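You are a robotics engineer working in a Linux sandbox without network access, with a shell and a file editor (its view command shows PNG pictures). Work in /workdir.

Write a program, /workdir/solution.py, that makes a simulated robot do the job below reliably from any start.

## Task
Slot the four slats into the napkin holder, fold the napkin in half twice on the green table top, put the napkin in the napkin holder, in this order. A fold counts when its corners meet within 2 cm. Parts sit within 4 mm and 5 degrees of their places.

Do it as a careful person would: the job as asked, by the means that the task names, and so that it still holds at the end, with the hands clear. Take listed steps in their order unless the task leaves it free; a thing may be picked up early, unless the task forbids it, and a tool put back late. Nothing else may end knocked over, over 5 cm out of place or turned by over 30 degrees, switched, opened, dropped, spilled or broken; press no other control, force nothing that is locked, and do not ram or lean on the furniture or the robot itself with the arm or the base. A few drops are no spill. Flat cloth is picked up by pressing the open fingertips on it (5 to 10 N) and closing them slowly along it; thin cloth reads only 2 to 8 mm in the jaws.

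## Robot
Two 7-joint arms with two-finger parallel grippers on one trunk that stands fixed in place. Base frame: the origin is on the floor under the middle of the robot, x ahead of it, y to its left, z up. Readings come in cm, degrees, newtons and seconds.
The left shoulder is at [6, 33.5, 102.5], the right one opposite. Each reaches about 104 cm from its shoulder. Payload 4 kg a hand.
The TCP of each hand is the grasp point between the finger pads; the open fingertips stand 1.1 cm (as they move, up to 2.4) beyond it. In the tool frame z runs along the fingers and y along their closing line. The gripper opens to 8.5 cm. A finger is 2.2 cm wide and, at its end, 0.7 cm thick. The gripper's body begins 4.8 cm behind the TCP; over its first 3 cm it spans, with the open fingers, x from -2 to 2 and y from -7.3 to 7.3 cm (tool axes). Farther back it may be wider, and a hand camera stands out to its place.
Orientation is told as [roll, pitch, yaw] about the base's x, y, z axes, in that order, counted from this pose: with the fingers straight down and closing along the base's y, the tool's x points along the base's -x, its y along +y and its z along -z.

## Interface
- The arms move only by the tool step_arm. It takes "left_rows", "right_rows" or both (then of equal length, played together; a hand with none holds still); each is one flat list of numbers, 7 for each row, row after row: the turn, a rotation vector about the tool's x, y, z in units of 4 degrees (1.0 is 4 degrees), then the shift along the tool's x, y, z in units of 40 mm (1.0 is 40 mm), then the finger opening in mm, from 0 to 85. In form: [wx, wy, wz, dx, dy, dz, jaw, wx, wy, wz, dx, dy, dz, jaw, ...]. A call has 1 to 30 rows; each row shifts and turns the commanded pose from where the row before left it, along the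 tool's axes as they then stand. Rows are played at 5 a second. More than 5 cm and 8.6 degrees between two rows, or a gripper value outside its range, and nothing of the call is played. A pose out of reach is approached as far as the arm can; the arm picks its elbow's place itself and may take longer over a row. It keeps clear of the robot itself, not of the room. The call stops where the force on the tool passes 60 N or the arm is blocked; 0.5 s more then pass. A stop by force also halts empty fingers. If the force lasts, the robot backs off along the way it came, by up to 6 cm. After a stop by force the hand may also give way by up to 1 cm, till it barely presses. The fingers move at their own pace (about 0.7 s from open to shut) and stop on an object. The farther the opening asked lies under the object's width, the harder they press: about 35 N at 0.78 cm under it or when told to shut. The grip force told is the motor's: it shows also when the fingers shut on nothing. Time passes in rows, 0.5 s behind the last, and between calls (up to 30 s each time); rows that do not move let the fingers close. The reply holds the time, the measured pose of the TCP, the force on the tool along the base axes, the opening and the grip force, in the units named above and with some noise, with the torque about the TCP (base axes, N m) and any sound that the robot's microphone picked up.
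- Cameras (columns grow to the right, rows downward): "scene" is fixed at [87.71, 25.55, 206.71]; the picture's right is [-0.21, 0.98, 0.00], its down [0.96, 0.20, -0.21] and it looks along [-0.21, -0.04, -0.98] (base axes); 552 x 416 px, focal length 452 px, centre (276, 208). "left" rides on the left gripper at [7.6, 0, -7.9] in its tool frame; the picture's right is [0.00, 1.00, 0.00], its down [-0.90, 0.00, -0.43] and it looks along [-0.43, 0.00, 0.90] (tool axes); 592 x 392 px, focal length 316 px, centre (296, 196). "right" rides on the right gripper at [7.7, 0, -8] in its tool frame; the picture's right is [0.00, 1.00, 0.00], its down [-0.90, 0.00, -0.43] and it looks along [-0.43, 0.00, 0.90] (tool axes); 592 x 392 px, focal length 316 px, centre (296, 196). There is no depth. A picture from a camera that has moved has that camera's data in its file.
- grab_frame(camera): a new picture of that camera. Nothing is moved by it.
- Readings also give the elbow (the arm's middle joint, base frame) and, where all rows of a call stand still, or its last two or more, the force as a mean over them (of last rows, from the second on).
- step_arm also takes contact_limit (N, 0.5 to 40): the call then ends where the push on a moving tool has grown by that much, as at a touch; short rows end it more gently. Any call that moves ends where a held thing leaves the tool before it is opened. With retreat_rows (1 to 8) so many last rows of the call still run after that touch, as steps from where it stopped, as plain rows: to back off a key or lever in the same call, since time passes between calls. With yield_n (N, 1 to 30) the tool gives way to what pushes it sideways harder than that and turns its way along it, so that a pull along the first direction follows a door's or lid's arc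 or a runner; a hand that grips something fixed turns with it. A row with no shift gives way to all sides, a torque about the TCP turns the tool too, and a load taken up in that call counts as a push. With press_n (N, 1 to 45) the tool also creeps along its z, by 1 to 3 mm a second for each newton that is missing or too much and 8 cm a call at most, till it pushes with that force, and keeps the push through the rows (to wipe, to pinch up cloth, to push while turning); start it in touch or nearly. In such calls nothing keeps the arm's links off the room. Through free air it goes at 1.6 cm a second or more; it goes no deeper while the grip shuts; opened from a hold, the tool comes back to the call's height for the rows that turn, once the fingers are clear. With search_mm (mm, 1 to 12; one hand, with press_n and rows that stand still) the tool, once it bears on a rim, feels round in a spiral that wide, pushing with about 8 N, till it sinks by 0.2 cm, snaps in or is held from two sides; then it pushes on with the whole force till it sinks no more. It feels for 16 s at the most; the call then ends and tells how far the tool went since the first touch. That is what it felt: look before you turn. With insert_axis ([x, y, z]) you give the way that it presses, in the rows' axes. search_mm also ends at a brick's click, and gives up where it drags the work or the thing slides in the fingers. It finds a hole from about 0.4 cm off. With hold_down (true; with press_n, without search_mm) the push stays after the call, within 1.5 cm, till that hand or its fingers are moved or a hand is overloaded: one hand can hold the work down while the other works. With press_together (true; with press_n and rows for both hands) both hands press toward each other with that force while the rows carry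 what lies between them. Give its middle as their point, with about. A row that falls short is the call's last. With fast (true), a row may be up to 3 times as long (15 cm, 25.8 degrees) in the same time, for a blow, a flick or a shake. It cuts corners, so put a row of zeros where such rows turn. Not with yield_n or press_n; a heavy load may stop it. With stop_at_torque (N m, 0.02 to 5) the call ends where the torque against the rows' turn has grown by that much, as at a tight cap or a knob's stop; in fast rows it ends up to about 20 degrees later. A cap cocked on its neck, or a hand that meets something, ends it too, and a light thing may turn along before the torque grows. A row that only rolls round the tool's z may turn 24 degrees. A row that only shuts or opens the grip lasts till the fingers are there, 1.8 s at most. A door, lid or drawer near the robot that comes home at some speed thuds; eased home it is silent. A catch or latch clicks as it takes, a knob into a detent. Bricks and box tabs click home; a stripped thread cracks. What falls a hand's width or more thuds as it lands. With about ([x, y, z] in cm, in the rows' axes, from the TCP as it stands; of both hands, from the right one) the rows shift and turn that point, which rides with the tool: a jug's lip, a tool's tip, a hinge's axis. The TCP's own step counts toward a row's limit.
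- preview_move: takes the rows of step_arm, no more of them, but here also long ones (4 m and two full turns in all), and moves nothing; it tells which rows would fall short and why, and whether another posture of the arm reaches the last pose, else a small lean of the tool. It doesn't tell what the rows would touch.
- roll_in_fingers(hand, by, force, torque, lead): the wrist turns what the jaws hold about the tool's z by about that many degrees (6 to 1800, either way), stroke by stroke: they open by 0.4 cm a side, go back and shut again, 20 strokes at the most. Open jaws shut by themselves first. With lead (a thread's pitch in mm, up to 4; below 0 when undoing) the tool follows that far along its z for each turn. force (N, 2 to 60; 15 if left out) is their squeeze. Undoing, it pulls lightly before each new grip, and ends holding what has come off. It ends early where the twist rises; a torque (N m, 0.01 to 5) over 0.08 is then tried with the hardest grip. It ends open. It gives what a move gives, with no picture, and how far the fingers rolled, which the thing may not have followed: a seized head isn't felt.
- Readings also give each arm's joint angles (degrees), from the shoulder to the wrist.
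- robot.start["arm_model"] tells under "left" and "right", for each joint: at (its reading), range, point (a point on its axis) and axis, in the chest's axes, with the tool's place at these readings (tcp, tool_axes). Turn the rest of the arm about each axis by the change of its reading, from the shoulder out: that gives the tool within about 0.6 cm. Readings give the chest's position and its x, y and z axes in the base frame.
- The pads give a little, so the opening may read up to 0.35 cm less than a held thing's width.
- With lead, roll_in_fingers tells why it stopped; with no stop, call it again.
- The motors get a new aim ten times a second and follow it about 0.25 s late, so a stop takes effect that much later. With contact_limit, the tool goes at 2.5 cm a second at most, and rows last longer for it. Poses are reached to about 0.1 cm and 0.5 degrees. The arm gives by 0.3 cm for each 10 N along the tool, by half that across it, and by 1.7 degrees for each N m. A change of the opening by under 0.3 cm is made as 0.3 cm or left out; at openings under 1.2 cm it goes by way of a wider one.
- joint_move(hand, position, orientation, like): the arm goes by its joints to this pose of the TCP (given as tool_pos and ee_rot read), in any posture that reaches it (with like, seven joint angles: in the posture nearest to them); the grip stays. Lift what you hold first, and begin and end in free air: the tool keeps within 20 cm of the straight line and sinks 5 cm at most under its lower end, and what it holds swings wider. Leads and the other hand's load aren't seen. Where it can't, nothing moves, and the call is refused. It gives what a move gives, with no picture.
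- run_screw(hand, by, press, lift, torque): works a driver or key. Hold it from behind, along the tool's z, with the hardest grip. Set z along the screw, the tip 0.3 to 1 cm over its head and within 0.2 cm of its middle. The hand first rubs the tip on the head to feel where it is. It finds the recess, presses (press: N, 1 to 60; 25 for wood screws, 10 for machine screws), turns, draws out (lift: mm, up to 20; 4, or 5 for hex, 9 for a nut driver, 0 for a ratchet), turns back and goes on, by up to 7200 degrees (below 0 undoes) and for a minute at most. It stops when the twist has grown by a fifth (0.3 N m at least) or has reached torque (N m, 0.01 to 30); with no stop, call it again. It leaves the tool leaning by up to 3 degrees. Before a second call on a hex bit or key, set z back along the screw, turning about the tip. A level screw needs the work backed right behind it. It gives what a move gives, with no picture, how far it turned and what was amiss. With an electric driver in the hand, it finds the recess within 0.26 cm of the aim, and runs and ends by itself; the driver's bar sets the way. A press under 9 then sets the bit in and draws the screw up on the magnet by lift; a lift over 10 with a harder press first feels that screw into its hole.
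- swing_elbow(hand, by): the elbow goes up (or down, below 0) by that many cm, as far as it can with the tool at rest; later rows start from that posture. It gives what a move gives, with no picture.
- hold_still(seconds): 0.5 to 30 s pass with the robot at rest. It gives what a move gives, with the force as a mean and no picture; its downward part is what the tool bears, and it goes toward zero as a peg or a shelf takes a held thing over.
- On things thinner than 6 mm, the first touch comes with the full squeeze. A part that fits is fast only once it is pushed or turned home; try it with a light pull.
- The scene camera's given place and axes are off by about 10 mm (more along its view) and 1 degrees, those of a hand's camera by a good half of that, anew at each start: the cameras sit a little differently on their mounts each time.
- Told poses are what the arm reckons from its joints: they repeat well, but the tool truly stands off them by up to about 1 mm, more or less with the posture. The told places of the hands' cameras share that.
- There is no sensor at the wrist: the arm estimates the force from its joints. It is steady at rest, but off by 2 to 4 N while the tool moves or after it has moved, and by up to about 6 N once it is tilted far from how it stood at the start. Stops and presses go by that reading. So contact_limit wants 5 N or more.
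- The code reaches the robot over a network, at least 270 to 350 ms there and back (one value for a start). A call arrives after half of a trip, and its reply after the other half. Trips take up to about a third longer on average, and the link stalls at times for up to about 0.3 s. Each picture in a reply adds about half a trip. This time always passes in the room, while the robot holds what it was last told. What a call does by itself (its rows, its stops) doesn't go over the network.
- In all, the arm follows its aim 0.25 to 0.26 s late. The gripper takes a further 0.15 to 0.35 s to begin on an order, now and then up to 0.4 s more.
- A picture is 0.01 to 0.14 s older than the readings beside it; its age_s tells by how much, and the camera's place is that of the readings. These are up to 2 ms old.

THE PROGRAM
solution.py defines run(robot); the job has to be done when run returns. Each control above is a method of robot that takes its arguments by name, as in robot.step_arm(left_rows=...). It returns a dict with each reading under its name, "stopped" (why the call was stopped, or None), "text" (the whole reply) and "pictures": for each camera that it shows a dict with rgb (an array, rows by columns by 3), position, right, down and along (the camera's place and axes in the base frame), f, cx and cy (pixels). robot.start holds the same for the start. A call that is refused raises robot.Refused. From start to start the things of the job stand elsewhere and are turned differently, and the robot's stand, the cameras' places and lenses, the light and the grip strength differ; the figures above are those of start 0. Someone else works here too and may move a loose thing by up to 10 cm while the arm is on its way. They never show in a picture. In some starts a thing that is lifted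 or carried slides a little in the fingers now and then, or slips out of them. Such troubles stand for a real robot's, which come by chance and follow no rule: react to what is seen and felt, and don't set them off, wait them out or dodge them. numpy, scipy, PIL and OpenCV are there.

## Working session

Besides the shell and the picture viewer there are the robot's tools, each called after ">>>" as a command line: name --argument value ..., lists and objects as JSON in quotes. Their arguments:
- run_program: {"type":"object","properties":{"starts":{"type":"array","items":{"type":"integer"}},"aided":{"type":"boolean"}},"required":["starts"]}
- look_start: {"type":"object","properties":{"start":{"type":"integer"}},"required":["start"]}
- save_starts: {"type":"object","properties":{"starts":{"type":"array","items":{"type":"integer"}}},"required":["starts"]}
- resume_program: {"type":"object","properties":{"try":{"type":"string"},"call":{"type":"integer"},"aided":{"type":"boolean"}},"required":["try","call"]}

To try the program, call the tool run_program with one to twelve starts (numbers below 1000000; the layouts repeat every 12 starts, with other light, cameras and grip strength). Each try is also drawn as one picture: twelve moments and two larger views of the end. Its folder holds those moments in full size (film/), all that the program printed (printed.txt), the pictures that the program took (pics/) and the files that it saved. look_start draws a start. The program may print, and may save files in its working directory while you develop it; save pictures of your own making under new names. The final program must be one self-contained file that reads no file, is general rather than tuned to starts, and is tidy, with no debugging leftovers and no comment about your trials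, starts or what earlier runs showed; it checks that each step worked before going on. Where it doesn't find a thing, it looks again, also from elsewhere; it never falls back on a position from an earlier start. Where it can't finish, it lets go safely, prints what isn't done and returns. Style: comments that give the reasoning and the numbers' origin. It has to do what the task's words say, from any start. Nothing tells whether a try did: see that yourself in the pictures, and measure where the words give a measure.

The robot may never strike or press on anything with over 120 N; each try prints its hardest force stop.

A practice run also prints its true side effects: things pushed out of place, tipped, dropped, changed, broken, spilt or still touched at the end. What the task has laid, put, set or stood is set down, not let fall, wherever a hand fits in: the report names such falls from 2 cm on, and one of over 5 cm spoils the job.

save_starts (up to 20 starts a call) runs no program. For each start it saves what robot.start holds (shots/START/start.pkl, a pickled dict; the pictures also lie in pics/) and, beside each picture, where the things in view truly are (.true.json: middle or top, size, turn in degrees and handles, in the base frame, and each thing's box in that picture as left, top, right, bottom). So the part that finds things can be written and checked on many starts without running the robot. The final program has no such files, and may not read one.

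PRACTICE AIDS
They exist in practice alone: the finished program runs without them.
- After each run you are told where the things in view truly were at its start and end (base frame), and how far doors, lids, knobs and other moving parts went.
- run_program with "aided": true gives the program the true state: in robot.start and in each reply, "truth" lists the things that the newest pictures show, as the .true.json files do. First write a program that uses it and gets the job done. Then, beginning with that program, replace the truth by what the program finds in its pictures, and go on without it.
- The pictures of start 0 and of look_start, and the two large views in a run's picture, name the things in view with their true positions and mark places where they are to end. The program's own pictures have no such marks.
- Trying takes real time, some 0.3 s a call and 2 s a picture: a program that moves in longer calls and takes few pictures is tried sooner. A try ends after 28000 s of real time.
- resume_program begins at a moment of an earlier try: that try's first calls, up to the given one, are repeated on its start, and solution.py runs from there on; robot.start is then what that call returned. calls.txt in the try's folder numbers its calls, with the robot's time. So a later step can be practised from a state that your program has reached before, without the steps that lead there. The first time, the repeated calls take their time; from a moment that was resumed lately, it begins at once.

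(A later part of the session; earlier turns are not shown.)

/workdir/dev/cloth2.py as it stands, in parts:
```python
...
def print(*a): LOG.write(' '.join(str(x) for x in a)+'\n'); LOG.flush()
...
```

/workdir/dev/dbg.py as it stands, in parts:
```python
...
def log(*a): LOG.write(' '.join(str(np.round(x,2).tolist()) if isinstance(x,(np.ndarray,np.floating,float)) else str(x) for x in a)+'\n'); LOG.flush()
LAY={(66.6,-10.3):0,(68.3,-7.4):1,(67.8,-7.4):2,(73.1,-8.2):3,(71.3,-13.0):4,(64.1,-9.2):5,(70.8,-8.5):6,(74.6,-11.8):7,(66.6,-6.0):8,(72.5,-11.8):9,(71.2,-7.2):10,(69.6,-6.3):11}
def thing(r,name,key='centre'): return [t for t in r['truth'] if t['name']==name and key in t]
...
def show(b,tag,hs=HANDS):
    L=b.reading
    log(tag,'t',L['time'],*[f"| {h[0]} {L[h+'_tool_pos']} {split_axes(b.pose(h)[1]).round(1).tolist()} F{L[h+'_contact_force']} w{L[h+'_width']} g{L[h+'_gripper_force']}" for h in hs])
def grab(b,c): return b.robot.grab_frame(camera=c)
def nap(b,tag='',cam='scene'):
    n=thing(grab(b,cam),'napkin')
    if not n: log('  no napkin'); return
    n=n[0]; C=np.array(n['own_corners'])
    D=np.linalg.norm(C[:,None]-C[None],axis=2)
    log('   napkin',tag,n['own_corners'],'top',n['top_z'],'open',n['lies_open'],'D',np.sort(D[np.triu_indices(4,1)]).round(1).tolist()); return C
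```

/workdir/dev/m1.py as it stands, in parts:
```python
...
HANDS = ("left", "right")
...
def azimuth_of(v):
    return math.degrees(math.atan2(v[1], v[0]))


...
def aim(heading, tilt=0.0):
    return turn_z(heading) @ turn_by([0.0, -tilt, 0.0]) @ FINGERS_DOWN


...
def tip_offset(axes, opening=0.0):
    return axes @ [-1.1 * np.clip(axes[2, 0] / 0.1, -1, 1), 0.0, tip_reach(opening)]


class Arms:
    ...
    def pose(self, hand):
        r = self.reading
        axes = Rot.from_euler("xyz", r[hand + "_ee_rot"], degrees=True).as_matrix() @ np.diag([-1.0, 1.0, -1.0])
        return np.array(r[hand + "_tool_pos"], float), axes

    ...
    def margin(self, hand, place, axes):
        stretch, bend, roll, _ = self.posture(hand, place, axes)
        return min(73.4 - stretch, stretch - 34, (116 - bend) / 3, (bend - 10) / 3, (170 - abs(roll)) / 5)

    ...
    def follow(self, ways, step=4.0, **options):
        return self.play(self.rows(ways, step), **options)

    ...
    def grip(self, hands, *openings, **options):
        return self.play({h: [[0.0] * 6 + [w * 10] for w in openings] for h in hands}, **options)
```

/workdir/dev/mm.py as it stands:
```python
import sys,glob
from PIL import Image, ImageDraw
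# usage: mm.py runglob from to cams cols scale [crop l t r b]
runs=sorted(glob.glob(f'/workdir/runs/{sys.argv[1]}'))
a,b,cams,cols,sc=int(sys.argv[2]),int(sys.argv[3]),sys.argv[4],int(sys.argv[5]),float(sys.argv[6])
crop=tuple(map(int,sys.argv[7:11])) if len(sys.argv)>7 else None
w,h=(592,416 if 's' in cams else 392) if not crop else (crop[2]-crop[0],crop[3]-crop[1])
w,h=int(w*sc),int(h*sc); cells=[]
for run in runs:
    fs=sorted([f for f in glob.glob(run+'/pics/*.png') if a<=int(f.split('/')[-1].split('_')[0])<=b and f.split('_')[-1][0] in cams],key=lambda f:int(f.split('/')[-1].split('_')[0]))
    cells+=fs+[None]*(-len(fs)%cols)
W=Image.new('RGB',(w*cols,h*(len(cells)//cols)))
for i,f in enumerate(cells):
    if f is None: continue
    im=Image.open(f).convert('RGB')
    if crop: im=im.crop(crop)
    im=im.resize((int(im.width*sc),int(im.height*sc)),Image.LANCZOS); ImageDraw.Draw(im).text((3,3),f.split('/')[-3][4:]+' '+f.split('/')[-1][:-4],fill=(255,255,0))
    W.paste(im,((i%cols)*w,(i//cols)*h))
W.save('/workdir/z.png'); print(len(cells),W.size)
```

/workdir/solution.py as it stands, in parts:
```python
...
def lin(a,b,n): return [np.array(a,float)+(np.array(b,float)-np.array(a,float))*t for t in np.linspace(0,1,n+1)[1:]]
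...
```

View /workdir/runs/008_start4/film.png

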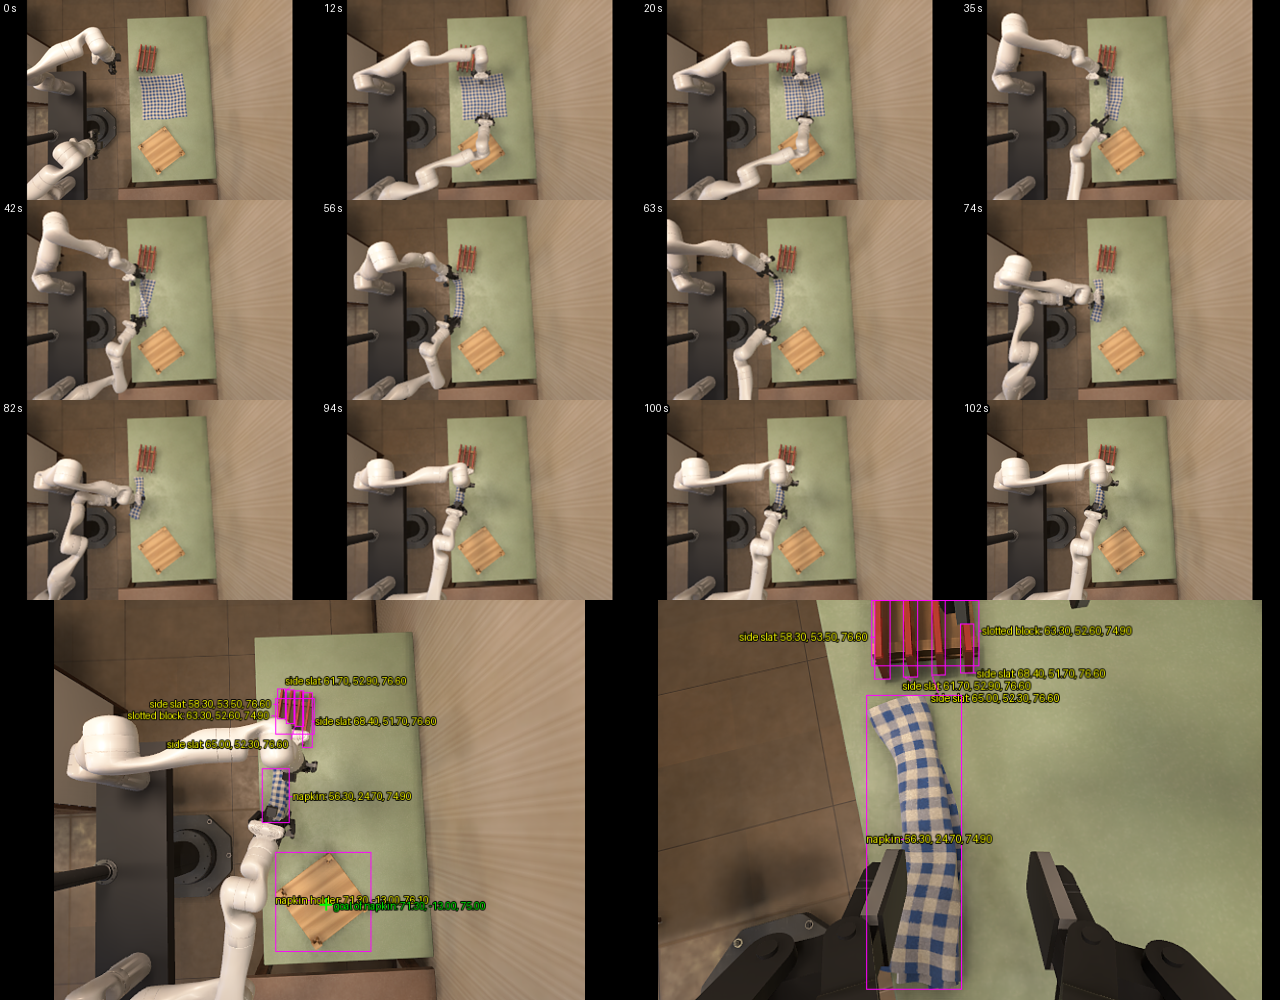

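```bash
cd /workdir && sed -i 's|(bend - 10) / 3|(bend - 22) / 3|' dev/m1.py && cat > dev/e9.py <<'E'
UP=np.array([0,0,1.0])
def nrm(v): v=np.array(v,float); v[2]=0; return v/np.linalg.norm(v)
def pinch(b,G,R,W,F=8):
    b.follow({h:[(G[h]-tip_offset(R[h],W)+[0,0,2],R[h],W)] for h in G},3)
    b.follow({h:[(G[h]-tip_offset(R[h],W)+[0,0,.25],R[h],W)] for h in G},1)
    b.grip(G,*[W]*5,press_n=F); show(b,'pressed',G)
    b.grip(G,*np.linspace(W,0,int(W/.6)+1)[1:],0,0,press_n=F); show(b,'closed',G)
    p={h:b.pose(h) for h in G}
    b.follow({h:[(p[h][0]+[0,0,1.2],p[h][1])] for h in G},.4)
def go(b,R,paths,step=4):
    ways={h:[(np.array(p)-tip_offset(R[h]),R[h]) for p in paths[h]] for h in paths}
    t=b.reading['time']; ok=b.follow(ways,step)
    log('   margins',[round(float(min(b.margin(h,*w) for w in ways[h])),1) for h in ways],'n',len(ways['left']),'dt',round(b.reading['time']-t,1))
def fold_under(b,A,B,u,R,W,e,s,rel,over,bulge,tag,full=32.3):
    v=nrm(A-B); A=A.copy();B=B.copy();A[2]=B[2]=74.1
    G={'left':A+u*e-v*s,'right':B+u*e+v*s}
    b.follow({h:[(G[h]-tip_offset(R[h],W)+[0,0,9],R[h],W)] for h in HANDS})
    pinch(b,G,R,W); grab(b,'left');grab(b,'right')
    L=full-e-W/2          # cloth hanging below the tips
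    def path(keys): return {h:[G[h]+u*(a-e)+UP*z for a,z in keys] for h in HANDS}
    go(b,R,path(lin([e,1.2],[e+3,L*.6],9)+lin([e+3,L*.6],[-4,L+2],9)))
    nap(b,tag+'hang','left')
    half=full/2
    top=L-half-over
    go(b,R,path(lin([-4,L+2],[half+over+1,top],22)))
    C=nap(b,tag+'half','left'); grab(b,'right')
    low=C[np.argsort(C[:,2])[:2]]; low=low[np.argsort(-(low@v))]
    T={'left':low[0]+u*(e+W/2-.3)*1-v*s,'right':low[1]+u*(e+W/2-.3)+v*s}
    P={}
    for h in HANDS:
        p0=G[h]+u*(half+over+1-e)+UP*top; p1=T[h].copy(); p1[2]=74.1+.6
        P[h]=[p0+(p1-p0)*t+(UP-u)*.707*bulge*4*t*(1-t) for t in np.linspace(0,1,17)[1:]]
    go(b,R,P); show(b,'down'); nap(b,tag+'down','left'); grab(b,'right')
    pp={h:b.pose(h) for h in HANDS}
    if rel=='up':
        b.grip(HANDS,2.0)
        b.follow({h:[(pp[h][0]-pp[h][1][:,2]*3,pp[h][1]),(pp[h][0]+[0,0,12],pp[h][1],5)] for h in HANDS},1)
    elif rel=='sweep':
        b.grip(HANDS,1.2)
        b.follow({h:[(pp[h][0]-u*1.2,pp[h][1],3.5),(pp[h][0]-u*4,pp[h][1],5),(pp[h][0]-u*8,pp[h][1],5),(pp[h][0]-u*8+[0,0,3],pp[h][1],5),(pp[h][0]+[0,0,12],pp[h][1],5)] for h in HANDS},1.2)
    elif rel=='slide':
        b.grip(HANDS,1.0)
        b.follow({h:[(pp[h][0]-u*7+[0,0,.3],pp[h][1],1.0),(pp[h][0]-u*8+[0,0,3],pp[h][1],1),(pp[h][0]+[0,0,12],pp[h][1],5)] for h in HANDS},1.0)
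    C=nap(b,tag,'left'); grab(b,'right'); return C
def run(robot):
    b=Arms(robot)
    Hd=thing(robot.start,'napkin holder')[0]
    L=LAY[tuple(Hd['centre'][:2])]
    W,ee,rel,over,bulge={0:(4.5,1.0,'up',2,1.5),1:(4.5,1.0,'sweep',2,1.5),2:(4.5,1.0,'slide',2,1.5),3:(4.5,1.6,'up',1,0),4:(4.5,1.6,'sweep',1,0),5:(4.5,1.6,'slide',1,0),
       6:(5,1.0,'up',3,2.5),7:(5,1.0,'sweep',3,2.5),8:(5,1.0,'slide',3,2.5),9:(4,1.2,'up',2,0),10:(4,1.2,'sweep',2,0),11:(4,1.2,'slide',2,0)}[L]
    log('variant',L,W,ee,rel,over,bulge)
    C=np.array(thing(robot.start,'napkin')[0]['own_corners']); c=C.mean(0)
    def corner(sx,sy): return C[np.argmax((C-c)@[sx,sy,0])]
    A,B=corner(-1,1),corner(-1,-1); v=nrm(A-B); u=np.cross(v,UP); phi=azimuth_of(v)
    R={'left':aim(phi-180,0),'right':aim(phi,26)}
    b.follow({'left':[([50,45,98],aim(-90,0))],'right':[([50,5,98],aim(90,20))]})
    C1=fold_under(b,A,B,u,R,W,W/2+ee,1.4,rel,over,bulge,'f1')
    near=C1[np.argsort(C1@v)]
    B2=near[:2].mean(0); far=near[2:].mean(0); u2=nrm(far-B2); v2=np.cross(u2,UP); A2=B2+v2*15.6; phi=azimuth_of(v2)
    R={'left':aim(phi,8),'right':aim(phi+180,-22) if L%2 else aim(phi,36)}
    b.follow({'left':[(A2+[0,16,20],R['left'])],'right':[(B2+[-4,-6,16],R['right'])]})
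    fold_under(b,A2,B2,u2,R,W,W/2+ee,1.8,rel,over,bulge,'f2')
E
cat dev/m1.py dev/dbg.py dev/e9.py > solution.py; python3 -c "import ast;ast.parse(open('solution.py').read())"
```

```text
(no output)
```

>>> run_program --starts '[0,1,2,3,4,5,6,7,8,9,10,11]' --aided true

```text
start 0: the program crashed; ended at 22 s after 10 calls; force stops 0; side effects: nh napkin is still touched; picture: runs/009_start0/film.png
truly, at the start (base frame, cm): napkin holder middle [66.6, -10.3, 76.1], turned -163.0 degrees; side slat middle [60.1, 56.7, 76.6], turned -126.0 degrees; side slat middle [62.8, 54.7, 76.6], turned -126.0 degrees; side slat middle [65.6, 52.7, 76.6], turned -126.0 degrees; side slat middle [68.3, 50.7, 76.6], turned -126.0 degrees; napkin middle [67.0, 25.1, 74.0], its own corners [[51.0, 42.4, 74.1], [50.0, 10.1, 74.1], [82.2, 8.5, 74.1], [83.2, 40.8, 74.1]], 100% lying open; green table top top [79.8, 25.0, 74.0], turned -90.0 degrees; napkin holder top [66.6, -10.3, 75.0], turned -163.0 degrees; slotted block middle [64.2, 53.7, 74.9], turned -126.0 degrees
truly, at the end (base frame, cm): napkin holder middle [66.6, -10.3, 76.1], turned -163.0 degrees; side slat middle [60.1, 56.7, 76.6], turned -126.0 degrees; side slat middle [62.8, 54.7, 76.6], turned -126.0 degrees; side slat middle [65.6, 52.7, 76.6], turned -126.0 degrees; side slat middle [68.3, 50.7, 76.6], turned -126.0 degrees; napkin middle [65.2, 24.8, 74.2], its own corners [[53.0, 42.4, 74.1], [51.8, 10.6, 74.1], [79.4, 7.7, 74.1], [81.4, 40.0, 74.1]], 92% lying open; green table top top [79.8, 25.0, 74.0], turned -90.0 degrees; napkin holder top [66.6, -10.3, 75.0], turned -163.0 degrees; slotted block middle [64.2, 53.7, 74.9], turned -126.0 degrees
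Traceback (most recent call last):
  File "solution.py", line 224, in run
    C1=fold_under(b,A,B,u,R,W,W/2+ee,1.4,rel,over,bulge,'f1')
  File "solution.py", line 188, in fold_under
    go(b,R,path(lin([e,1.2],[e+3,L*.6],9)+lin([e+3,L*.6],[-4,L+2],9)))
                ^^^
NameError: name 'lin' is not defined. Did you mean: 'bin'?

start 1: the program crashed; ended at 21 s after 10 calls; force stops 0; side effects: nh napkin is still touched; picture: runs/009_start1/film.png
truly, at the start (base frame, cm): napkin holder middle [68.3, -7.4, 76.1], turned 18.0 degrees; side slat middle [57.0, 60.3, 76.6], turned -104.0 degrees; side slat middle [60.3, 59.5, 76.6], turned -104.0 degrees; side slat middle [63.6, 58.7, 76.6], turned -104.0 degrees; side slat middle [66.9, 57.9, 76.6], turned -104.0 degrees; napkin middle [74.6, 28.8, 74.0], its own corners [[58.4, 45.9, 74.1], [57.7, 13.6, 74.1], [90.0, 12.3, 74.1], [90.6, 44.6, 74.1]], 100% lying open; green table top top [79.8, 30.0, 74.0], turned -90.0 degrees; napkin holder top [68.3, -7.4, 75.0], turned 18.0 degrees; slotted block middle [62.0, 59.1, 74.9], turned -104.0 degrees
truly, at the end (base frame, cm): napkin holder middle [68.3, -7.4, 76.1], turned 18.0 degrees; side slat middle [57.0, 60.3, 76.6], turned -104.0 degrees; side slat middle [60.3, 59.5, 76.6], turned -104.0 degrees; side slat middle [63.6, 58.7, 76.6], turned -104.0 degrees; side slat middle [66.9, 57.9, 76.6], turned -104.0 degrees; napkin middle [72.9, 28.8, 74.2], its own corners [[60.3, 45.9, 74.1], [59.5, 14.2, 74.1], [87.5, 12.1, 74.1], [88.7, 44.5, 74.1]], 94% lying open; green table top top [79.8, 30.0, 74.0], turned -90.0 degrees; napkin holder top [68.3, -7.4, 75.0], turned 18.0 degrees; slotted block middle [62.0, 59.1, 74.9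], turned -104.0 degrees
Traceback (most recent call last):
  File "solution.py", line 224, in run
    C1=fold_under(b,A,B,u,R,W,W/2+ee,1.4,rel,over,bulge,'f1')
  File "solution.py", line 188, in fold_under
    go(b,R,path(lin([e,1.2],[e+3,L*.6],9)+lin([e+3,L*.6],[-4,L+2],9)))
                ^^^
NameError: name 'lin' is not defined. Did you mean: 'bin'?

start 2: the program crashed; ended at 29 s after 10 calls; force stops 0; side effects: nh napkin is still touched; picture: runs/009_start2/film.png
truly, at the start (base frame, cm): napkin holder middle [67.8, -7.4, 76.1], turned 89.0 degrees; side slat middle [63.6, 58.1, 76.6], turned -122.0 degrees; side slat middle [66.5, 56.3, 76.6], turned -122.0 degrees; side slat middle [69.4, 54.5, 76.6], turned -122.0 degrees; side slat middle [72.3, 52.7, 76.6], turned -122.0 degrees; napkin middle [76.3, 25.7, 74.0], its own corners [[60.6, 43.4, 74.1], [58.9, 11.1, 74.1], [91.1, 8.8, 74.1], [92.9, 41.1, 74.1]], 100% lying open; green table top top [79.8, 25.0, 74.0], turned -90.0 degrees; napkin holder top [67.8, -7.4, 75.0], turned 89.0 degrees; slotted block middle [68.0, 55.4, 74.9], turned -122.0 degrees
truly, at the end (base frame, cm): napkin holder middle [67.8, -7.4, 76.1], turned 89.0 degrees; side slat middle [63.6, 58.1, 76.6], turned -122.0 degrees; side slat middle [66.5, 56.3, 76.6], turned -122.0 degrees; side slat middle [69.4, 54.5, 76.6], turned -122.0 degrees; side slat middle [72.3, 52.7, 76.6], turned -122.0 degrees; napkin middle [74.8, 25.9, 74.2], its own corners [[62.5, 43.4, 74.1], [60.7, 11.8, 74.1], [89.0, 8.8, 74.1], [91.0, 41.1, 74.1]], 93% lying open; green table top top [79.8, 25.0, 74.0], turned -90.0 degrees; napkin holder top [67.8, -7.4, 75.0], turned 89.0 degrees; slotted block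 middle [68.0, 55.4, 74.9], turned -122.0 degrees
Traceback (most recent call last):
  File "solution.py", line 224, in run
    C1=fold_under(b,A,B,u,R,W,W/2+ee,1.4,rel,over,bulge,'f1')
  File "solution.py", line 188, in fold_under
    go(b,R,path(lin([e,1.2],[e+3,L*.6],9)+lin([e+3,L*.6],[-4,L+2],9)))
                ^^^
NameError: name 'lin' is not defined. Did you mean: 'bin'?

start 3: the program crashed; ended at 26 s after 10 calls; force stops 0; side effects: nh napkin is still touched; picture: runs/009_start3/film.png
truly, at the start (base frame, cm): napkin holder middle [73.1, -8.2, 76.1], turned 153.0 degrees; side slat middle [64.3, 61.3, 76.6], turned -123.0 degrees; side slat middle [67.1, 59.5, 76.6], turned -123.0 degrees; side slat middle [70.0, 57.6, 76.6], turned -123.0 degrees; side slat middle [72.9, 55.8, 76.6], turned -123.0 degrees; napkin middle [70.3, 25.0, 74.0], its own corners [[53.8, 41.9, 74.1], [53.6, 9.5, 74.1], [85.9, 8.7, 74.1], [86.1, 41.0, 74.1]], 100% lying open; green table top top [79.8, 25.0, 74.0], turned -90.0 degrees; napkin holder top [73.1, -8.2, 75.0], turned 153.0 degrees
truly, at the end (base frame, cm): napkin holder middle [73.1, -8.2, 76.1], turned 153.0 degrees; side slat middle [64.3, 61.3, 76.6], turned -123.0 degrees; side slat middle [67.1, 59.5, 76.6], turned -123.0 degrees; side slat middle [70.0, 57.6, 76.6], turned -123.0 degrees; side slat middle [72.9, 55.8, 76.6], turned -123.0 degrees; napkin middle [68.6, 24.7, 74.2], its own corners [[56.3, 42.0, 74.1], [55.9, 10.6, 74.1], [83.0, 7.9, 74.1], [84.3, 40.3, 74.1]], 91% lying open; green table top top [79.8, 25.0, 74.0], turned -90.0 degrees; napkin holder top [73.1, -8.2, 75.0], turned 153.0 degrees; slotted block middle [68.6, 58.6, 74.9], turned -123.0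 degrees
Traceback (most recent call last):
  File "solution.py", line 224, in run
    C1=fold_under(b,A,B,u,R,W,W/2+ee,1.4,rel,over,bulge,'f1')
  File "solution.py", line 188, in fold_under
    go(b,R,path(lin([e,1.2],[e+3,L*.6],9)+lin([e+3,L*.6],[-4,L+2],9)))
                ^^^
NameError: name 'lin' is not defined. Did you mean: 'bin'?

start 4: the program crashed; ended at 28 s after 10 calls; force stops 0; side effects: nh napkin is still touched; picture: runs/009_start4/film.png
truly, at the start (base frame, cm): napkin holder middle [71.3, -13.0, 76.1], turned -146.0 degrees; side slat middle [58.3, 53.5, 76.6], turned -100.0 degrees; side slat middle [61.7, 52.9, 76.6], turned -100.0 degrees; side slat middle [65.0, 52.3, 76.6], turned -100.0 degrees; side slat middle [68.4, 51.7, 76.6], turned -100.0 degrees; napkin middle [74.4, 24.7, 74.0], its own corners [[56.8, 40.4, 74.1], [58.9, 8.2, 74.1], [91.1, 9.6, 74.1], [89.1, 41.8, 74.1]], 100% lying open; green table top top [79.8, 25.0, 74.0], turned -90.0 degrees; napkin holder top [71.3, -13.0, 75.0], turned -146.0 degrees; slotted block middle [63.3, 52.6, 74.9], turned -100.0 degrees
truly, at the end (base frame, cm): napkin holder middle [71.3, -13.0, 76.1], turned -146.0 degrees; side slat middle [58.3, 53.5, 76.6], turned -100.0 degrees; side slat middle [61.7, 52.9, 76.6], turned -100.0 degrees; side slat middle [65.0, 52.3, 76.6], turned -100.0 degrees; side slat middle [68.4, 51.7, 76.6], turned -100.0 degrees; napkin middle [72.8, 24.4, 74.2], its own corners [[59.3, 40.6, 74.1], [59.6, 8.8, 74.1], [88.5, 8.7, 74.1], [87.4, 41.0, 74.1]], 94% lying open; green table top top [79.8, 25.0, 74.0], turned -90.0 degrees; napkin holder top [71.3, -13.0, 75.0], turned -146.0 degrees; slotted block middle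 [63.3, 52.6, 74.9], turned -100.0 degrees
Traceback (most recent call last):
  File "solution.py", line 224, in run
    C1=fold_under(b,A,B,u,R,W,W/2+ee,1.4,rel,over,bulge,'f1')
  File "solution.py", line 188, in fold_under
    go(b,R,path(lin([e,1.2],[e+3,L*.6],9)+lin([e+3,L*.6],[-4,L+2],9)))
                ^^^
NameError: name 'lin' is not defined. Did you mean: 'bin'?

start 5: the program crashed; ended at 29 s after 10 calls; force stops 0; side effects: nh napkin is still touched; picture: runs/009_start5/film.png
truly, at the start (base frame, cm): napkin holder middle [64.1, -9.2, 76.1], turned 2.0 degrees; side slat middle [57.2, 52.8, 76.6], turned -73.0 degrees; side slat middle [60.4, 53.8, 76.6], turned -73.0 degrees; side slat middle [63.7, 54.8, 76.6], turned -73.0 degrees; side slat middle [66.9, 55.8, 76.6], turned -73.0 degrees; napkin middle [70.3, 24.9, 74.0], its own corners [[53.8, 41.9, 74.1], [53.6, 9.5, 74.1], [85.9, 8.6, 74.1], [86.2, 41.0, 74.1]], 100% lying open; green table top top [79.8, 25.0, 74.0], turned -90.0 degrees; napkin holder top [64.1, -9.2, 75.0], turned 2.0 degrees; slotted block middle [62.1, 54.3, 74.9], turned -73.0 degrees
truly, at the end (base frame, cm): napkin holder middle [64.1, -9.2, 76.1], turned 2.0 degrees; side slat middle [57.2, 52.8, 76.6], turned -73.0 degrees; side slat middle [60.4, 53.8, 76.6], turned -73.0 degrees; side slat middle [63.7, 54.8, 76.6], turned -73.0 degrees; side slat middle [66.9, 55.8, 76.6], turned -73.0 degrees; napkin middle [68.7, 24.6, 74.2], its own corners [[56.4, 41.9, 74.1], [54.4, 10.6, 74.1], [83.2, 7.7, 74.1], [84.6, 40.1, 74.1]], 93% lying open; green table top top [79.8, 25.0, 74.0], turned -90.0 degrees; napkin holder top [64.1, -9.2, 75.0], turned 2.0 degrees; slotted block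 middle [62.1, 54.3, 74.9], turned -73.0 degrees
Traceback (most recent call last):
  File "solution.py", line 224, in run
    C1=fold_under(b,A,B,u,R,W,W/2+ee,1.4,rel,over,bulge,'f1')
  File "solution.py", line 188, in fold_under
    go(b,R,path(lin([e,1.2],[e+3,L*.6],9)+lin([e+3,L*.6],[-4,L+2],9)))
                ^^^
NameError: name 'lin' is not defined. Did you mean: 'bin'?

start 6: the program crashed; ended at 28 s after 10 calls; force stops 0; side effects: nh napkin is still touched; picture: runs/009_start6/film.png
truly, at the start (base frame, cm): napkin holder middle [70.8, -8.5, 76.1], turned 118.0 degrees; side slat middle [59.0, 52.8, 76.6], turned -70.0 degrees; side slat middle [62.2, 54.0, 76.6], turned -70.0 degrees; side slat middle [65.4, 55.1, 76.6], turned -70.0 degrees; side slat middle [68.6, 56.3, 76.6], turned -70.0 degrees; napkin middle [70.3, 24.9, 74.0], its own corners [[53.8, 41.9, 74.1], [53.6, 9.5, 74.1], [85.9, 8.6, 74.1], [86.2, 41.0, 74.1]], 100% lying open; green table top top [79.8, 25.0, 74.0], turned -90.0 degrees; napkin holder top [70.8, -8.5, 75.0], turned 118.0 degrees; slotted block middle [63.8, 54.5, 74.9], turned -70.0 degrees
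truly, at the end (base frame, cm): napkin holder middle [70.8, -8.5, 76.1], turned 118.0 degrees; side slat middle [59.0, 52.8, 76.6], turned -70.0 degrees; side slat middle [62.2, 54.0, 76.6], turned -70.0 degrees; side slat middle [65.4, 55.1, 76.6], turned -70.0 degrees; side slat middle [68.6, 56.3, 76.6], turned -70.0 degrees; napkin middle [67.3, 25.0, 74.3], its own corners [[56.5, 42.1, 74.0], [55.7, 10.3, 74.3], [81.8, 8.7, 74.1], [81.9, 41.1, 74.1]], 87% lying open; green table top top [79.8, 25.0, 74.0], turned -90.0 degrees; napkin holder top [70.8, -8.5, 75.0], turned 118.0 degrees; slotted block middle [63.8, 54.5, 74.9], turned -70.0 degrees
Traceback (most recent call last):
  File "solution.py", line 224, in run
    C1=fold_under(b,A,B,u,R,W,W/2+ee,1.4,rel,over,bulge,'f1')
  File "solution.py", line 188, in fold_under
    go(b,R,path(lin([e,1.2],[e+3,L*.6],9)+lin([e+3,L*.6],[-4,L+2],9)))
                ^^^
NameError: name 'lin' is not defined. Did you mean: 'bin'?

start 7: the program crashed; ended at 26 s after 10 calls; force stops 0; side effects: nh napkin is still touched; picture: runs/009_start7/film.png
truly, at the start (base frame, cm): napkin holder middle [74.6, -11.8, 76.1], turned 75.0 degrees; side slat middle [63.4, 54.5, 76.6], turned -97.0 degrees; side slat middle [66.8, 54.1, 76.6], turned -97.0 degrees; side slat middle [70.2, 53.7, 76.6], turned -97.0 degrees; side slat middle [73.6, 53.3, 76.6], turned -97.0 degrees; napkin middle [67.2, 26.1, 74.0], its own corners [[51.0, 43.2, 74.1], [50.3, 11.0, 74.1], [82.6, 9.6, 74.1], [83.3, 42.0, 74.1]], 100% lying open; green table top top [79.8, 25.0, 74.0], turned -90.0 degrees; napkin holder top [74.6, -11.8, 75.0], turned 75.0 degrees; slotted block middle [68.5, 53.9, 74.9], turned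 -97.0 degrees
truly, at the end (base frame, cm): napkin holder middle [74.6, -11.8, 76.1], turned 75.0 degrees; side slat middle [63.4, 54.5, 76.6], turned -97.0 degrees; side slat middle [66.8, 54.1, 76.6], turned -97.0 degrees; side slat middle [70.2, 53.7, 76.6], turned -97.0 degrees; side slat middle [73.6, 53.3, 76.6], turned -97.0 degrees; napkin middle [65.1, 25.6, 74.2], its own corners [[53.4, 43.0, 74.1], [50.8, 11.4, 74.1], [78.6, 8.3, 74.1], [81.4, 40.6, 74.1]], 93% lying open; green table top top [79.8, 25.0, 74.0], turned -90.0 degrees; napkin holder top [74.6, -11.8, 75.0], turned 75.0 degrees; slotted block middle [68.5, 53.9, 74.9], turned -97.0 degrees
Traceback (most recent call last):
  File "solution.py", line 224, in run
    C1=fold_under(b,A,B,u,R,W,W/2+ee,1.4,rel,over,bulge,'f1')
  File "solution.py", line 188, in fold_under
    go(b,R,path(lin([e,1.2],[e+3,L*.6],9)+lin([e+3,L*.6],[-4,L+2],9)))
                ^^^
NameError: name 'lin' is not defined. Did you mean: 'bin'?

start 8: the program crashed; ended at 22 s after 10 calls; force stops 0; side effects: nh napkin is still touched; picture: runs/009_start8/film.png
truly, at the start (base frame, cm): napkin holder middle [66.6, -6.0, 76.1], turned -89.0 degrees; side slat middle [64.2, 56.6, 76.6], turned -113.0 degrees; side slat middle [67.4, 55.3, 76.6], turned -113.0 degrees; side slat middle [70.5, 54.0, 76.6], turned -113.0 degrees; side slat middle [73.6, 52.7, 76.6], turned -113.0 degrees; napkin middle [74.4, 24.7, 74.0], its own corners [[57.2, 40.8, 74.1], [58.5, 8.6, 74.1], [90.8, 9.2, 74.1], [89.5, 41.5, 74.1]], 100% lying open; green table top top [79.8, 25.0, 74.0], turned -90.0 degrees; napkin holder top [66.6, -6.0, 75.0], turned -89.0 degrees; slotted block middle [68.9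, 54.7, 74.9], turned -113.0 degrees
truly, at the end (base frame, cm): napkin holder middle [66.6, -6.0, 76.1], turned -89.0 degrees; side slat middle [64.2, 56.6, 76.6], turned -113.0 degrees; side slat middle [67.4, 55.3, 76.6], turned -113.0 degrees; side slat middle [70.5, 54.0, 76.6], turned -113.0 degrees; side slat middle [73.6, 52.7, 76.6], turned -113.0 degrees; napkin middle [72.4, 24.1, 74.3], its own corners [[60.3, 41.4, 74.0], [60.4, 9.8, 74.1], [86.6, 7.5, 74.1], [87.8, 39.9, 74.1]], 90% lying open; green table top top [79.8, 25.0, 74.0], turned -90.0 degrees; napkin holder top [66.6, -6.0, 75.0], turned -89.0 degrees; slotted block middle [68.9, 54.7, 74.9], turned -113.0 degrees
Traceback (most recent call last):
  File "solution.py", line 224, in run
    C1=fold_under(b,A,B,u,R,W,W/2+ee,1.4,rel,over,bulge,'f1')
  File "solution.py", line 188, in fold_under
    go(b,R,path(lin([e,1.2],[e+3,L*.6],9)+lin([e+3,L*.6],[-4,L+2],9)))
                ^^^
NameError: name 'lin' is not defined. Did you mean: 'bin'?

start 9: the program crashed; ended at 21 s after 10 calls; force stops 0; side effects: nh napkin is still touched; picture: runs/009_start9/film.png
truly, at the start (base frame, cm): napkin holder middle [72.5, -11.8, 76.1], turned -162.0 degrees; side slat middle [57.8, 57.2, 76.6], turned -74.0 degrees; side slat middle [61.1, 58.1, 76.6], turned -74.0 degrees; side slat middle [64.4, 59.1, 76.6], turned -74.0 degrees; side slat middle [67.6, 60.0, 76.6], turned -74.0 degrees; napkin middle [70.3, 25.0, 74.0], its own corners [[53.8, 41.9, 74.1], [53.6, 9.5, 74.1], [85.9, 8.7, 74.1], [86.1, 41.0, 74.1]], 100% lying open; green table top top [79.8, 25.0, 74.0], turned -90.0 degrees; napkin holder top [72.5, -11.8, 75.0], turned -162.0 degrees;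 slotted block middle [62.7, 58.6, 74.9], turned -74.0 degrees
truly, at the end (base frame, cm): napkin holder middle [72.5, -11.8, 76.1], turned -162.0 degrees; side slat middle [57.8, 57.2, 76.6], turned -74.0 degrees; side slat middle [61.1, 58.1, 76.6], turned -74.0 degrees; side slat middle [64.4, 59.1, 76.6], turned -74.0 degrees; side slat middle [67.6, 60.0, 76.6], turned -74.0 degrees; napkin middle [68.5, 25.0, 74.2], its own corners [[55.5, 41.8, 74.1], [55.4, 10.1, 74.1], [83.3, 8.6, 74.1], [84.0, 40.9, 74.1]], 93% lying open; green table top top [79.8, 25.0, 74.0], turned -90.0 degrees; napkin holder top [72.5, -11.8, 75.0], turned -162.0 degrees; slotted block middle [62.7, 58.6, 74.9], turned -74.0 degrees
Traceback (most recent call last):
  File "solution.py", line 224, in run
    C1=fold_under(b,A,B,u,R,W,W/2+ee,1.4,rel,over,bulge,'f1')
  File "solution.py", line 188, in fold_under
    go(b,R,path(lin([e,1.2],[e+3,L*.6],9)+lin([e+3,L*.6],[-4,L+2],9)))
                ^^^
NameError: name 'lin' is not defined. Did you mean: 'bin'?

start 10: the program crashed; ended at 24 s after 10 calls; force stops 0; side effects: nh napkin is still touched; picture: runs/009_start10/film.png
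truly, at the start (base frame, cm): napkin holder middle [71.2, -7.2, 76.1], turned 72.0 degrees; side slat middle [60.5, 61.6, 76.6], turned -117.0 degrees; side slat middle [63.5, 60.0, 76.6], turned -117.0 degrees; side slat middle [66.6, 58.4, 76.6], turned -117.0 degrees; side slat middle [69.6, 56.9, 76.6], turned -117.0 degrees; napkin middle [73.5, 23.0, 74.0], its own corners [[57.3, 40.1, 74.1], [56.6, 7.9, 74.1], [88.9, 6.5, 74.1], [89.6, 38.9, 74.1]], 100% lying open; green table top top [79.8, 25.0, 74.0], turned -90.0 degrees; napkin holder top [71.2, -7.2, 75.0], turned 72.0 degrees; slotted block middle [65.1, 59.2, 74.9], turned -117.0 degrees
truly, at the end (base frame, cm): napkin holder middle [71.1, -7.2, 76.1], turned 72.0 degrees; side slat middle [60.5, 61.6, 76.6], turned -117.0 degrees; side slat middle [63.5, 60.0, 76.6], turned -117.0 degrees; side slat middle [66.6, 58.4, 76.6], turned -117.0 degrees; side slat middle [69.6, 56.9, 76.6], turned -117.0 degrees; napkin middle [72.7, 23.9, 74.1], its own corners [[59.1, 40.1, 74.1], [56.6, 8.4, 74.1], [88.9, 8.4, 74.1], [87.4, 40.7, 74.1]], 100% lying open; green table top top [79.8, 25.0, 74.0], turned -90.0 degrees; napkin holder top [71.1, -7.2, 75.0], turned 72.0 degrees; slotted block middle [65.1, 59.2, 74.9], turned -117.0 degrees
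Traceback (most recent call last):
  File "solution.py", line 224, in run
    C1=fold_under(b,A,B,u,R,W,W/2+ee,1.4,rel,over,bulge,'f1')
  File "solution.py", line 188, in fold_under
    go(b,R,path(lin([e,1.2],[e+3,L*.6],9)+lin([e+3,L*.6],[-4,L+2],9)))
                ^^^
NameError: name 'lin' is not defined. Did you mean: 'bin'?

start 11: the program crashed; ended at 22 s after 10 calls; force stops 0; side effects: nh napkin is still touched; picture: runs/009_start11/film.png
truly, at the start (base frame, cm): napkin holder middle [69.6, -6.3, 76.1], turned -95.0 degrees; side slat middle [59.1, 57.8, 76.6], turned -88.0 degrees; side slat middle [62.4, 58.0, 76.6], turned -88.0 degrees; side slat middle [65.8, 58.1, 76.6], turned -88.0 degrees; side slat middle [69.2, 58.2, 76.6], turned -88.0 degrees; napkin middle [70.3, 25.0, 74.0], its own corners [[53.8, 41.9, 74.1], [53.6, 9.5, 74.1], [85.9, 8.7, 74.1], [86.1, 41.0, 74.1]], 100% lying open; green table top top [79.8, 25.0, 74.0], turned -90.0 degrees; napkin holder top [69.6, -6.3, 75.0], turned -95.0 degrees; slotted block middle [64.1, 58.0, 74.9], turned -88.0 degrees
truly, at the end (base frame, cm): napkin holder middle [69.6, -6.3, 76.1], turned -95.0 degrees; side slat middle [59.1, 57.8, 76.6], turned -88.0 degrees; side slat middle [62.4, 58.0, 76.6], turned -88.0 degrees; side slat middle [65.8, 58.1, 76.6], turned -88.0 degrees; side slat middle [69.2, 58.2, 76.6], turned -88.0 degrees; napkin middle [68.6, 25.1, 74.2], its own corners [[55.5, 41.9, 74.1], [55.3, 10.0, 74.1], [83.6, 8.7, 74.1], [84.0, 41.1, 74.1]], 94% lying open; green table top top [79.8, 25.0, 74.0], turned -90.0 degrees; napkin holder top [69.6, -6.3, 75.0], turned -95.0 degrees; slotted block middle [64.1, 58.0, 74.9], turned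 -88.0 degrees
Traceback (most recent call last):
  File "solution.py", line 224, in run
    C1=fold_under(b,A,B,u,R,W,W/2+ee,1.4,rel,over,bulge,'f1')
  File "solution.py", line 188, in fold_under
    go(b,R,path(lin([e,1.2],[e+3,L*.6],9)+lin([e+3,L*.6],[-4,L+2],9)))
                ^^^
NameError: name 'lin' is not defined. Did you mean: 'bin'?
```

```bash
cd /workdir && cat >> dev/dbg.py <<'E'
def lin(a,b,n): return [np.array(a,float)+(np.array(b,float)-np.array(a,float))*t for t in np.linspace(0,1,n+1)[1:]]
E
cat > dev/mock.py <<'E'
"""dry run: kinematic robot with frozen truth and pictures. usage: mock.py [starts]"""
import sys,pickle,json,glob,runpy,os,copy,numpy as np,builtins,symtable
from scipy.spatial.transform import Rotation as Rot
D=np.diag([-1.,1,-1])
class Mock:
    class Refused(Exception): pass
    def __init__(s,n):
        s.start=pickle.load(open(f'/workdir/shots/{n}/start.pkl','rb'))
        s.start['truth']=json.load(open(glob.glob(f'/workdir/shots/{n}/pics/*scene.true.json')[0]))['things']
        s.r=dict(s.start); s.calls=0
    def step_arm(s,**k):
        s.r=r=dict(s.r); n=0; s.calls+=1
        for h in('left','right'):
            if h+'_rows' not in k: continue
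            rows=np.array(k[h+'_rows']).reshape(-1,7); assert 1<=len(rows)<=30 and n in(0,len(rows)); n=len(rows)
            p=np.array(r[h+'_tool_pos'],float); R=Rot.from_euler('xyz',r[h+'_ee_rot'],degrees=True).as_matrix()@D
            for w in rows:
                assert np.linalg.norm(w[3:6])*4<=5 and np.linalg.norm(w[:3])*4<=8.6 and 0<=w[6]<=85,w
                p=p+R@w[3:6]*4; R=R@Rot.from_rotvec(w[:3]*4,degrees=True).as_matrix()
            r[h+'_tool_pos']=p.tolist(); r[h+'_ee_rot']=Rot.from_matrix(R@D).as_euler('xyz',degrees=True).tolist(); r[h+'_width']=max(.2,rows[-1][6]/10)
        r['time']=r['time']+n*.2+.9; r['stopped']=None; r['text']=''; return r
    def grab_frame(s,camera): return s.r
    def hold_still(s,seconds): return s.r
def names(f):
    src=open(f).read(); top=symtable.symtable(src,f,'exec'); known={x.get_name() for x in top.get_symbols() if x.is_assigned() or x.is_imported() or x.is_namespace()}|set(dir(builtins))
    def walk(t):
        for x in t.get_symbols():
            if x.is_global() and x.is_referenced() and x.get_name() not in known: print('UNDEFINED',x.get_name(),'in',t.get_name())
        for c in t.get_children(): walk(c)
    walk(top)
if __name__=='__main__':
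    names('/workdir/solution.py'); os.makedirs('/tmp/mock',exist_ok=True); os.chdir('/tmp/mock')
    for n in sys.argv[1:]:
        m=Mock(int(n)); runpy.run_path('/workdir/solution.py')['run'](m); print(n,'ok',m.calls,'calls',round(m.r['time']),'s',[l.strip()[8:].split(' n ')[0] for l in open('log.txt') if 'margins' in l][:12])
E
cat dev/m1.py dev/dbg.py dev/e9.py > solution.py; python3 dev/mock.py 0 1 2 3 4 5 6 7 8 9 10 11; python3 dev/mm.py '009*' 1 999 lr 6 1.0 170 170 420 392; grep -h "closed" runs/009_*/log.txt | grep -o "w[0-9.]* g" | tr '\n' ' '
```

```text
0 ok 25 calls 71 s ['[6.6, 5.3]', '[7.5, 2.7]', '[6.3, 3.7]', '[-9.5, 5.8]', '[-8.8, -3.3]', '[0.3, -1.8]']
1 ok 25 calls 75 s ['[10.1, 3.7]', '[-0.2, -5.9]', '[1.0, -4.9]', '[-15.1, -7.6]', '[-14.5, -15.4]', '[-4.3, -13.9]']
2 ok 25 calls 75 s ['[8.6, 4.3]', '[-1.9, -5.3]', '[-0.8, -4.3]', '[-17.0, -1.1]', '[-16.3, -9.8]', '[-6.2, -17.9]']
3 ok 25 calls 71 s ['[8.0, 7.4]', '[5.6, 0.1]', '[6.5, 0.8]', '[-12.5, -2.3]', '[-11.8, -8.9]', '[-0.3, -16.4]']
4 ok 25 calls 75 s ['[9.3, 3.6]', '[2.7, -5.5]', '[3.5, -4.7]', '[-17.1, 1.2]', '[-16.4, -5.3]', '[-4.2, -12.0]']
5 ok 25 calls 75 s ['[8.0, 7.4]', '[5.6, 0.1]', '[6.5, 0.8]', '[-12.5, -2.3]', '[-11.8, -8.9]', '[-0.3, -16.5]']
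6 ok 25 calls 72 s ['[7.8, 7.3]', '[4.0, -1.5]', '[5.3, -0.3]', '[-12.5, 3.8]', '[-11.8, -5.3]', '[0.0, -13.5]']
7 ok 25 calls 75 s ['[6.7, 5.8]', '[6.7, 1.2]', '[6.6, 2.3]', '[-9.3, -0.7]', '[-8.5, -9.3]', '[0.4, -7.7]']
8 ok 25 calls 76 s ['[9.3, 4.4]', '[0.7, -6.4]', '[2.0, -5.2]', '[-16.8, 1.3]', '[-16.1, -7.0]', '[-3.9, -12.9]']
9 ok 25 calls 70 s ['[7.7, 7.2]', '[4.7, -0.8]', '[5.7, 0.1]', '[-12.8, -2.0]', '[-12.1, -9.6]', '[-0.2, -15.6]']
10 ok 25 calls 75 s ['[9.1, 7.3]', '[1.5, -2.6]', '[2.5, -1.7]', '[-16.0, 2.9]', '[-15.3, -5.4]', '[-3.4, -4.1]']
11 ok 25 calls 74 s ['[7.7, 7.2]', '[4.7, -0.8]', '[5.6, 0.1]', '[-12.8, -2.0]', '[-12.1, -9.7]', '[-0.2, -15.6]']
72 (1500, 2664)
w0.2 g w0.2 g w0.2 g w0.2 g w0.21 g w0.0 g w0.21 g w0.21 g w0.2 g w0.2 g w0.2 g w0.24 g w0.8 g w0.83 g w0.2 g w0.71 g w0.2 g w0.64 g w0.19 g w0.72 g w0.2 g w0.2 g w0.2 g w0.2 g 
```

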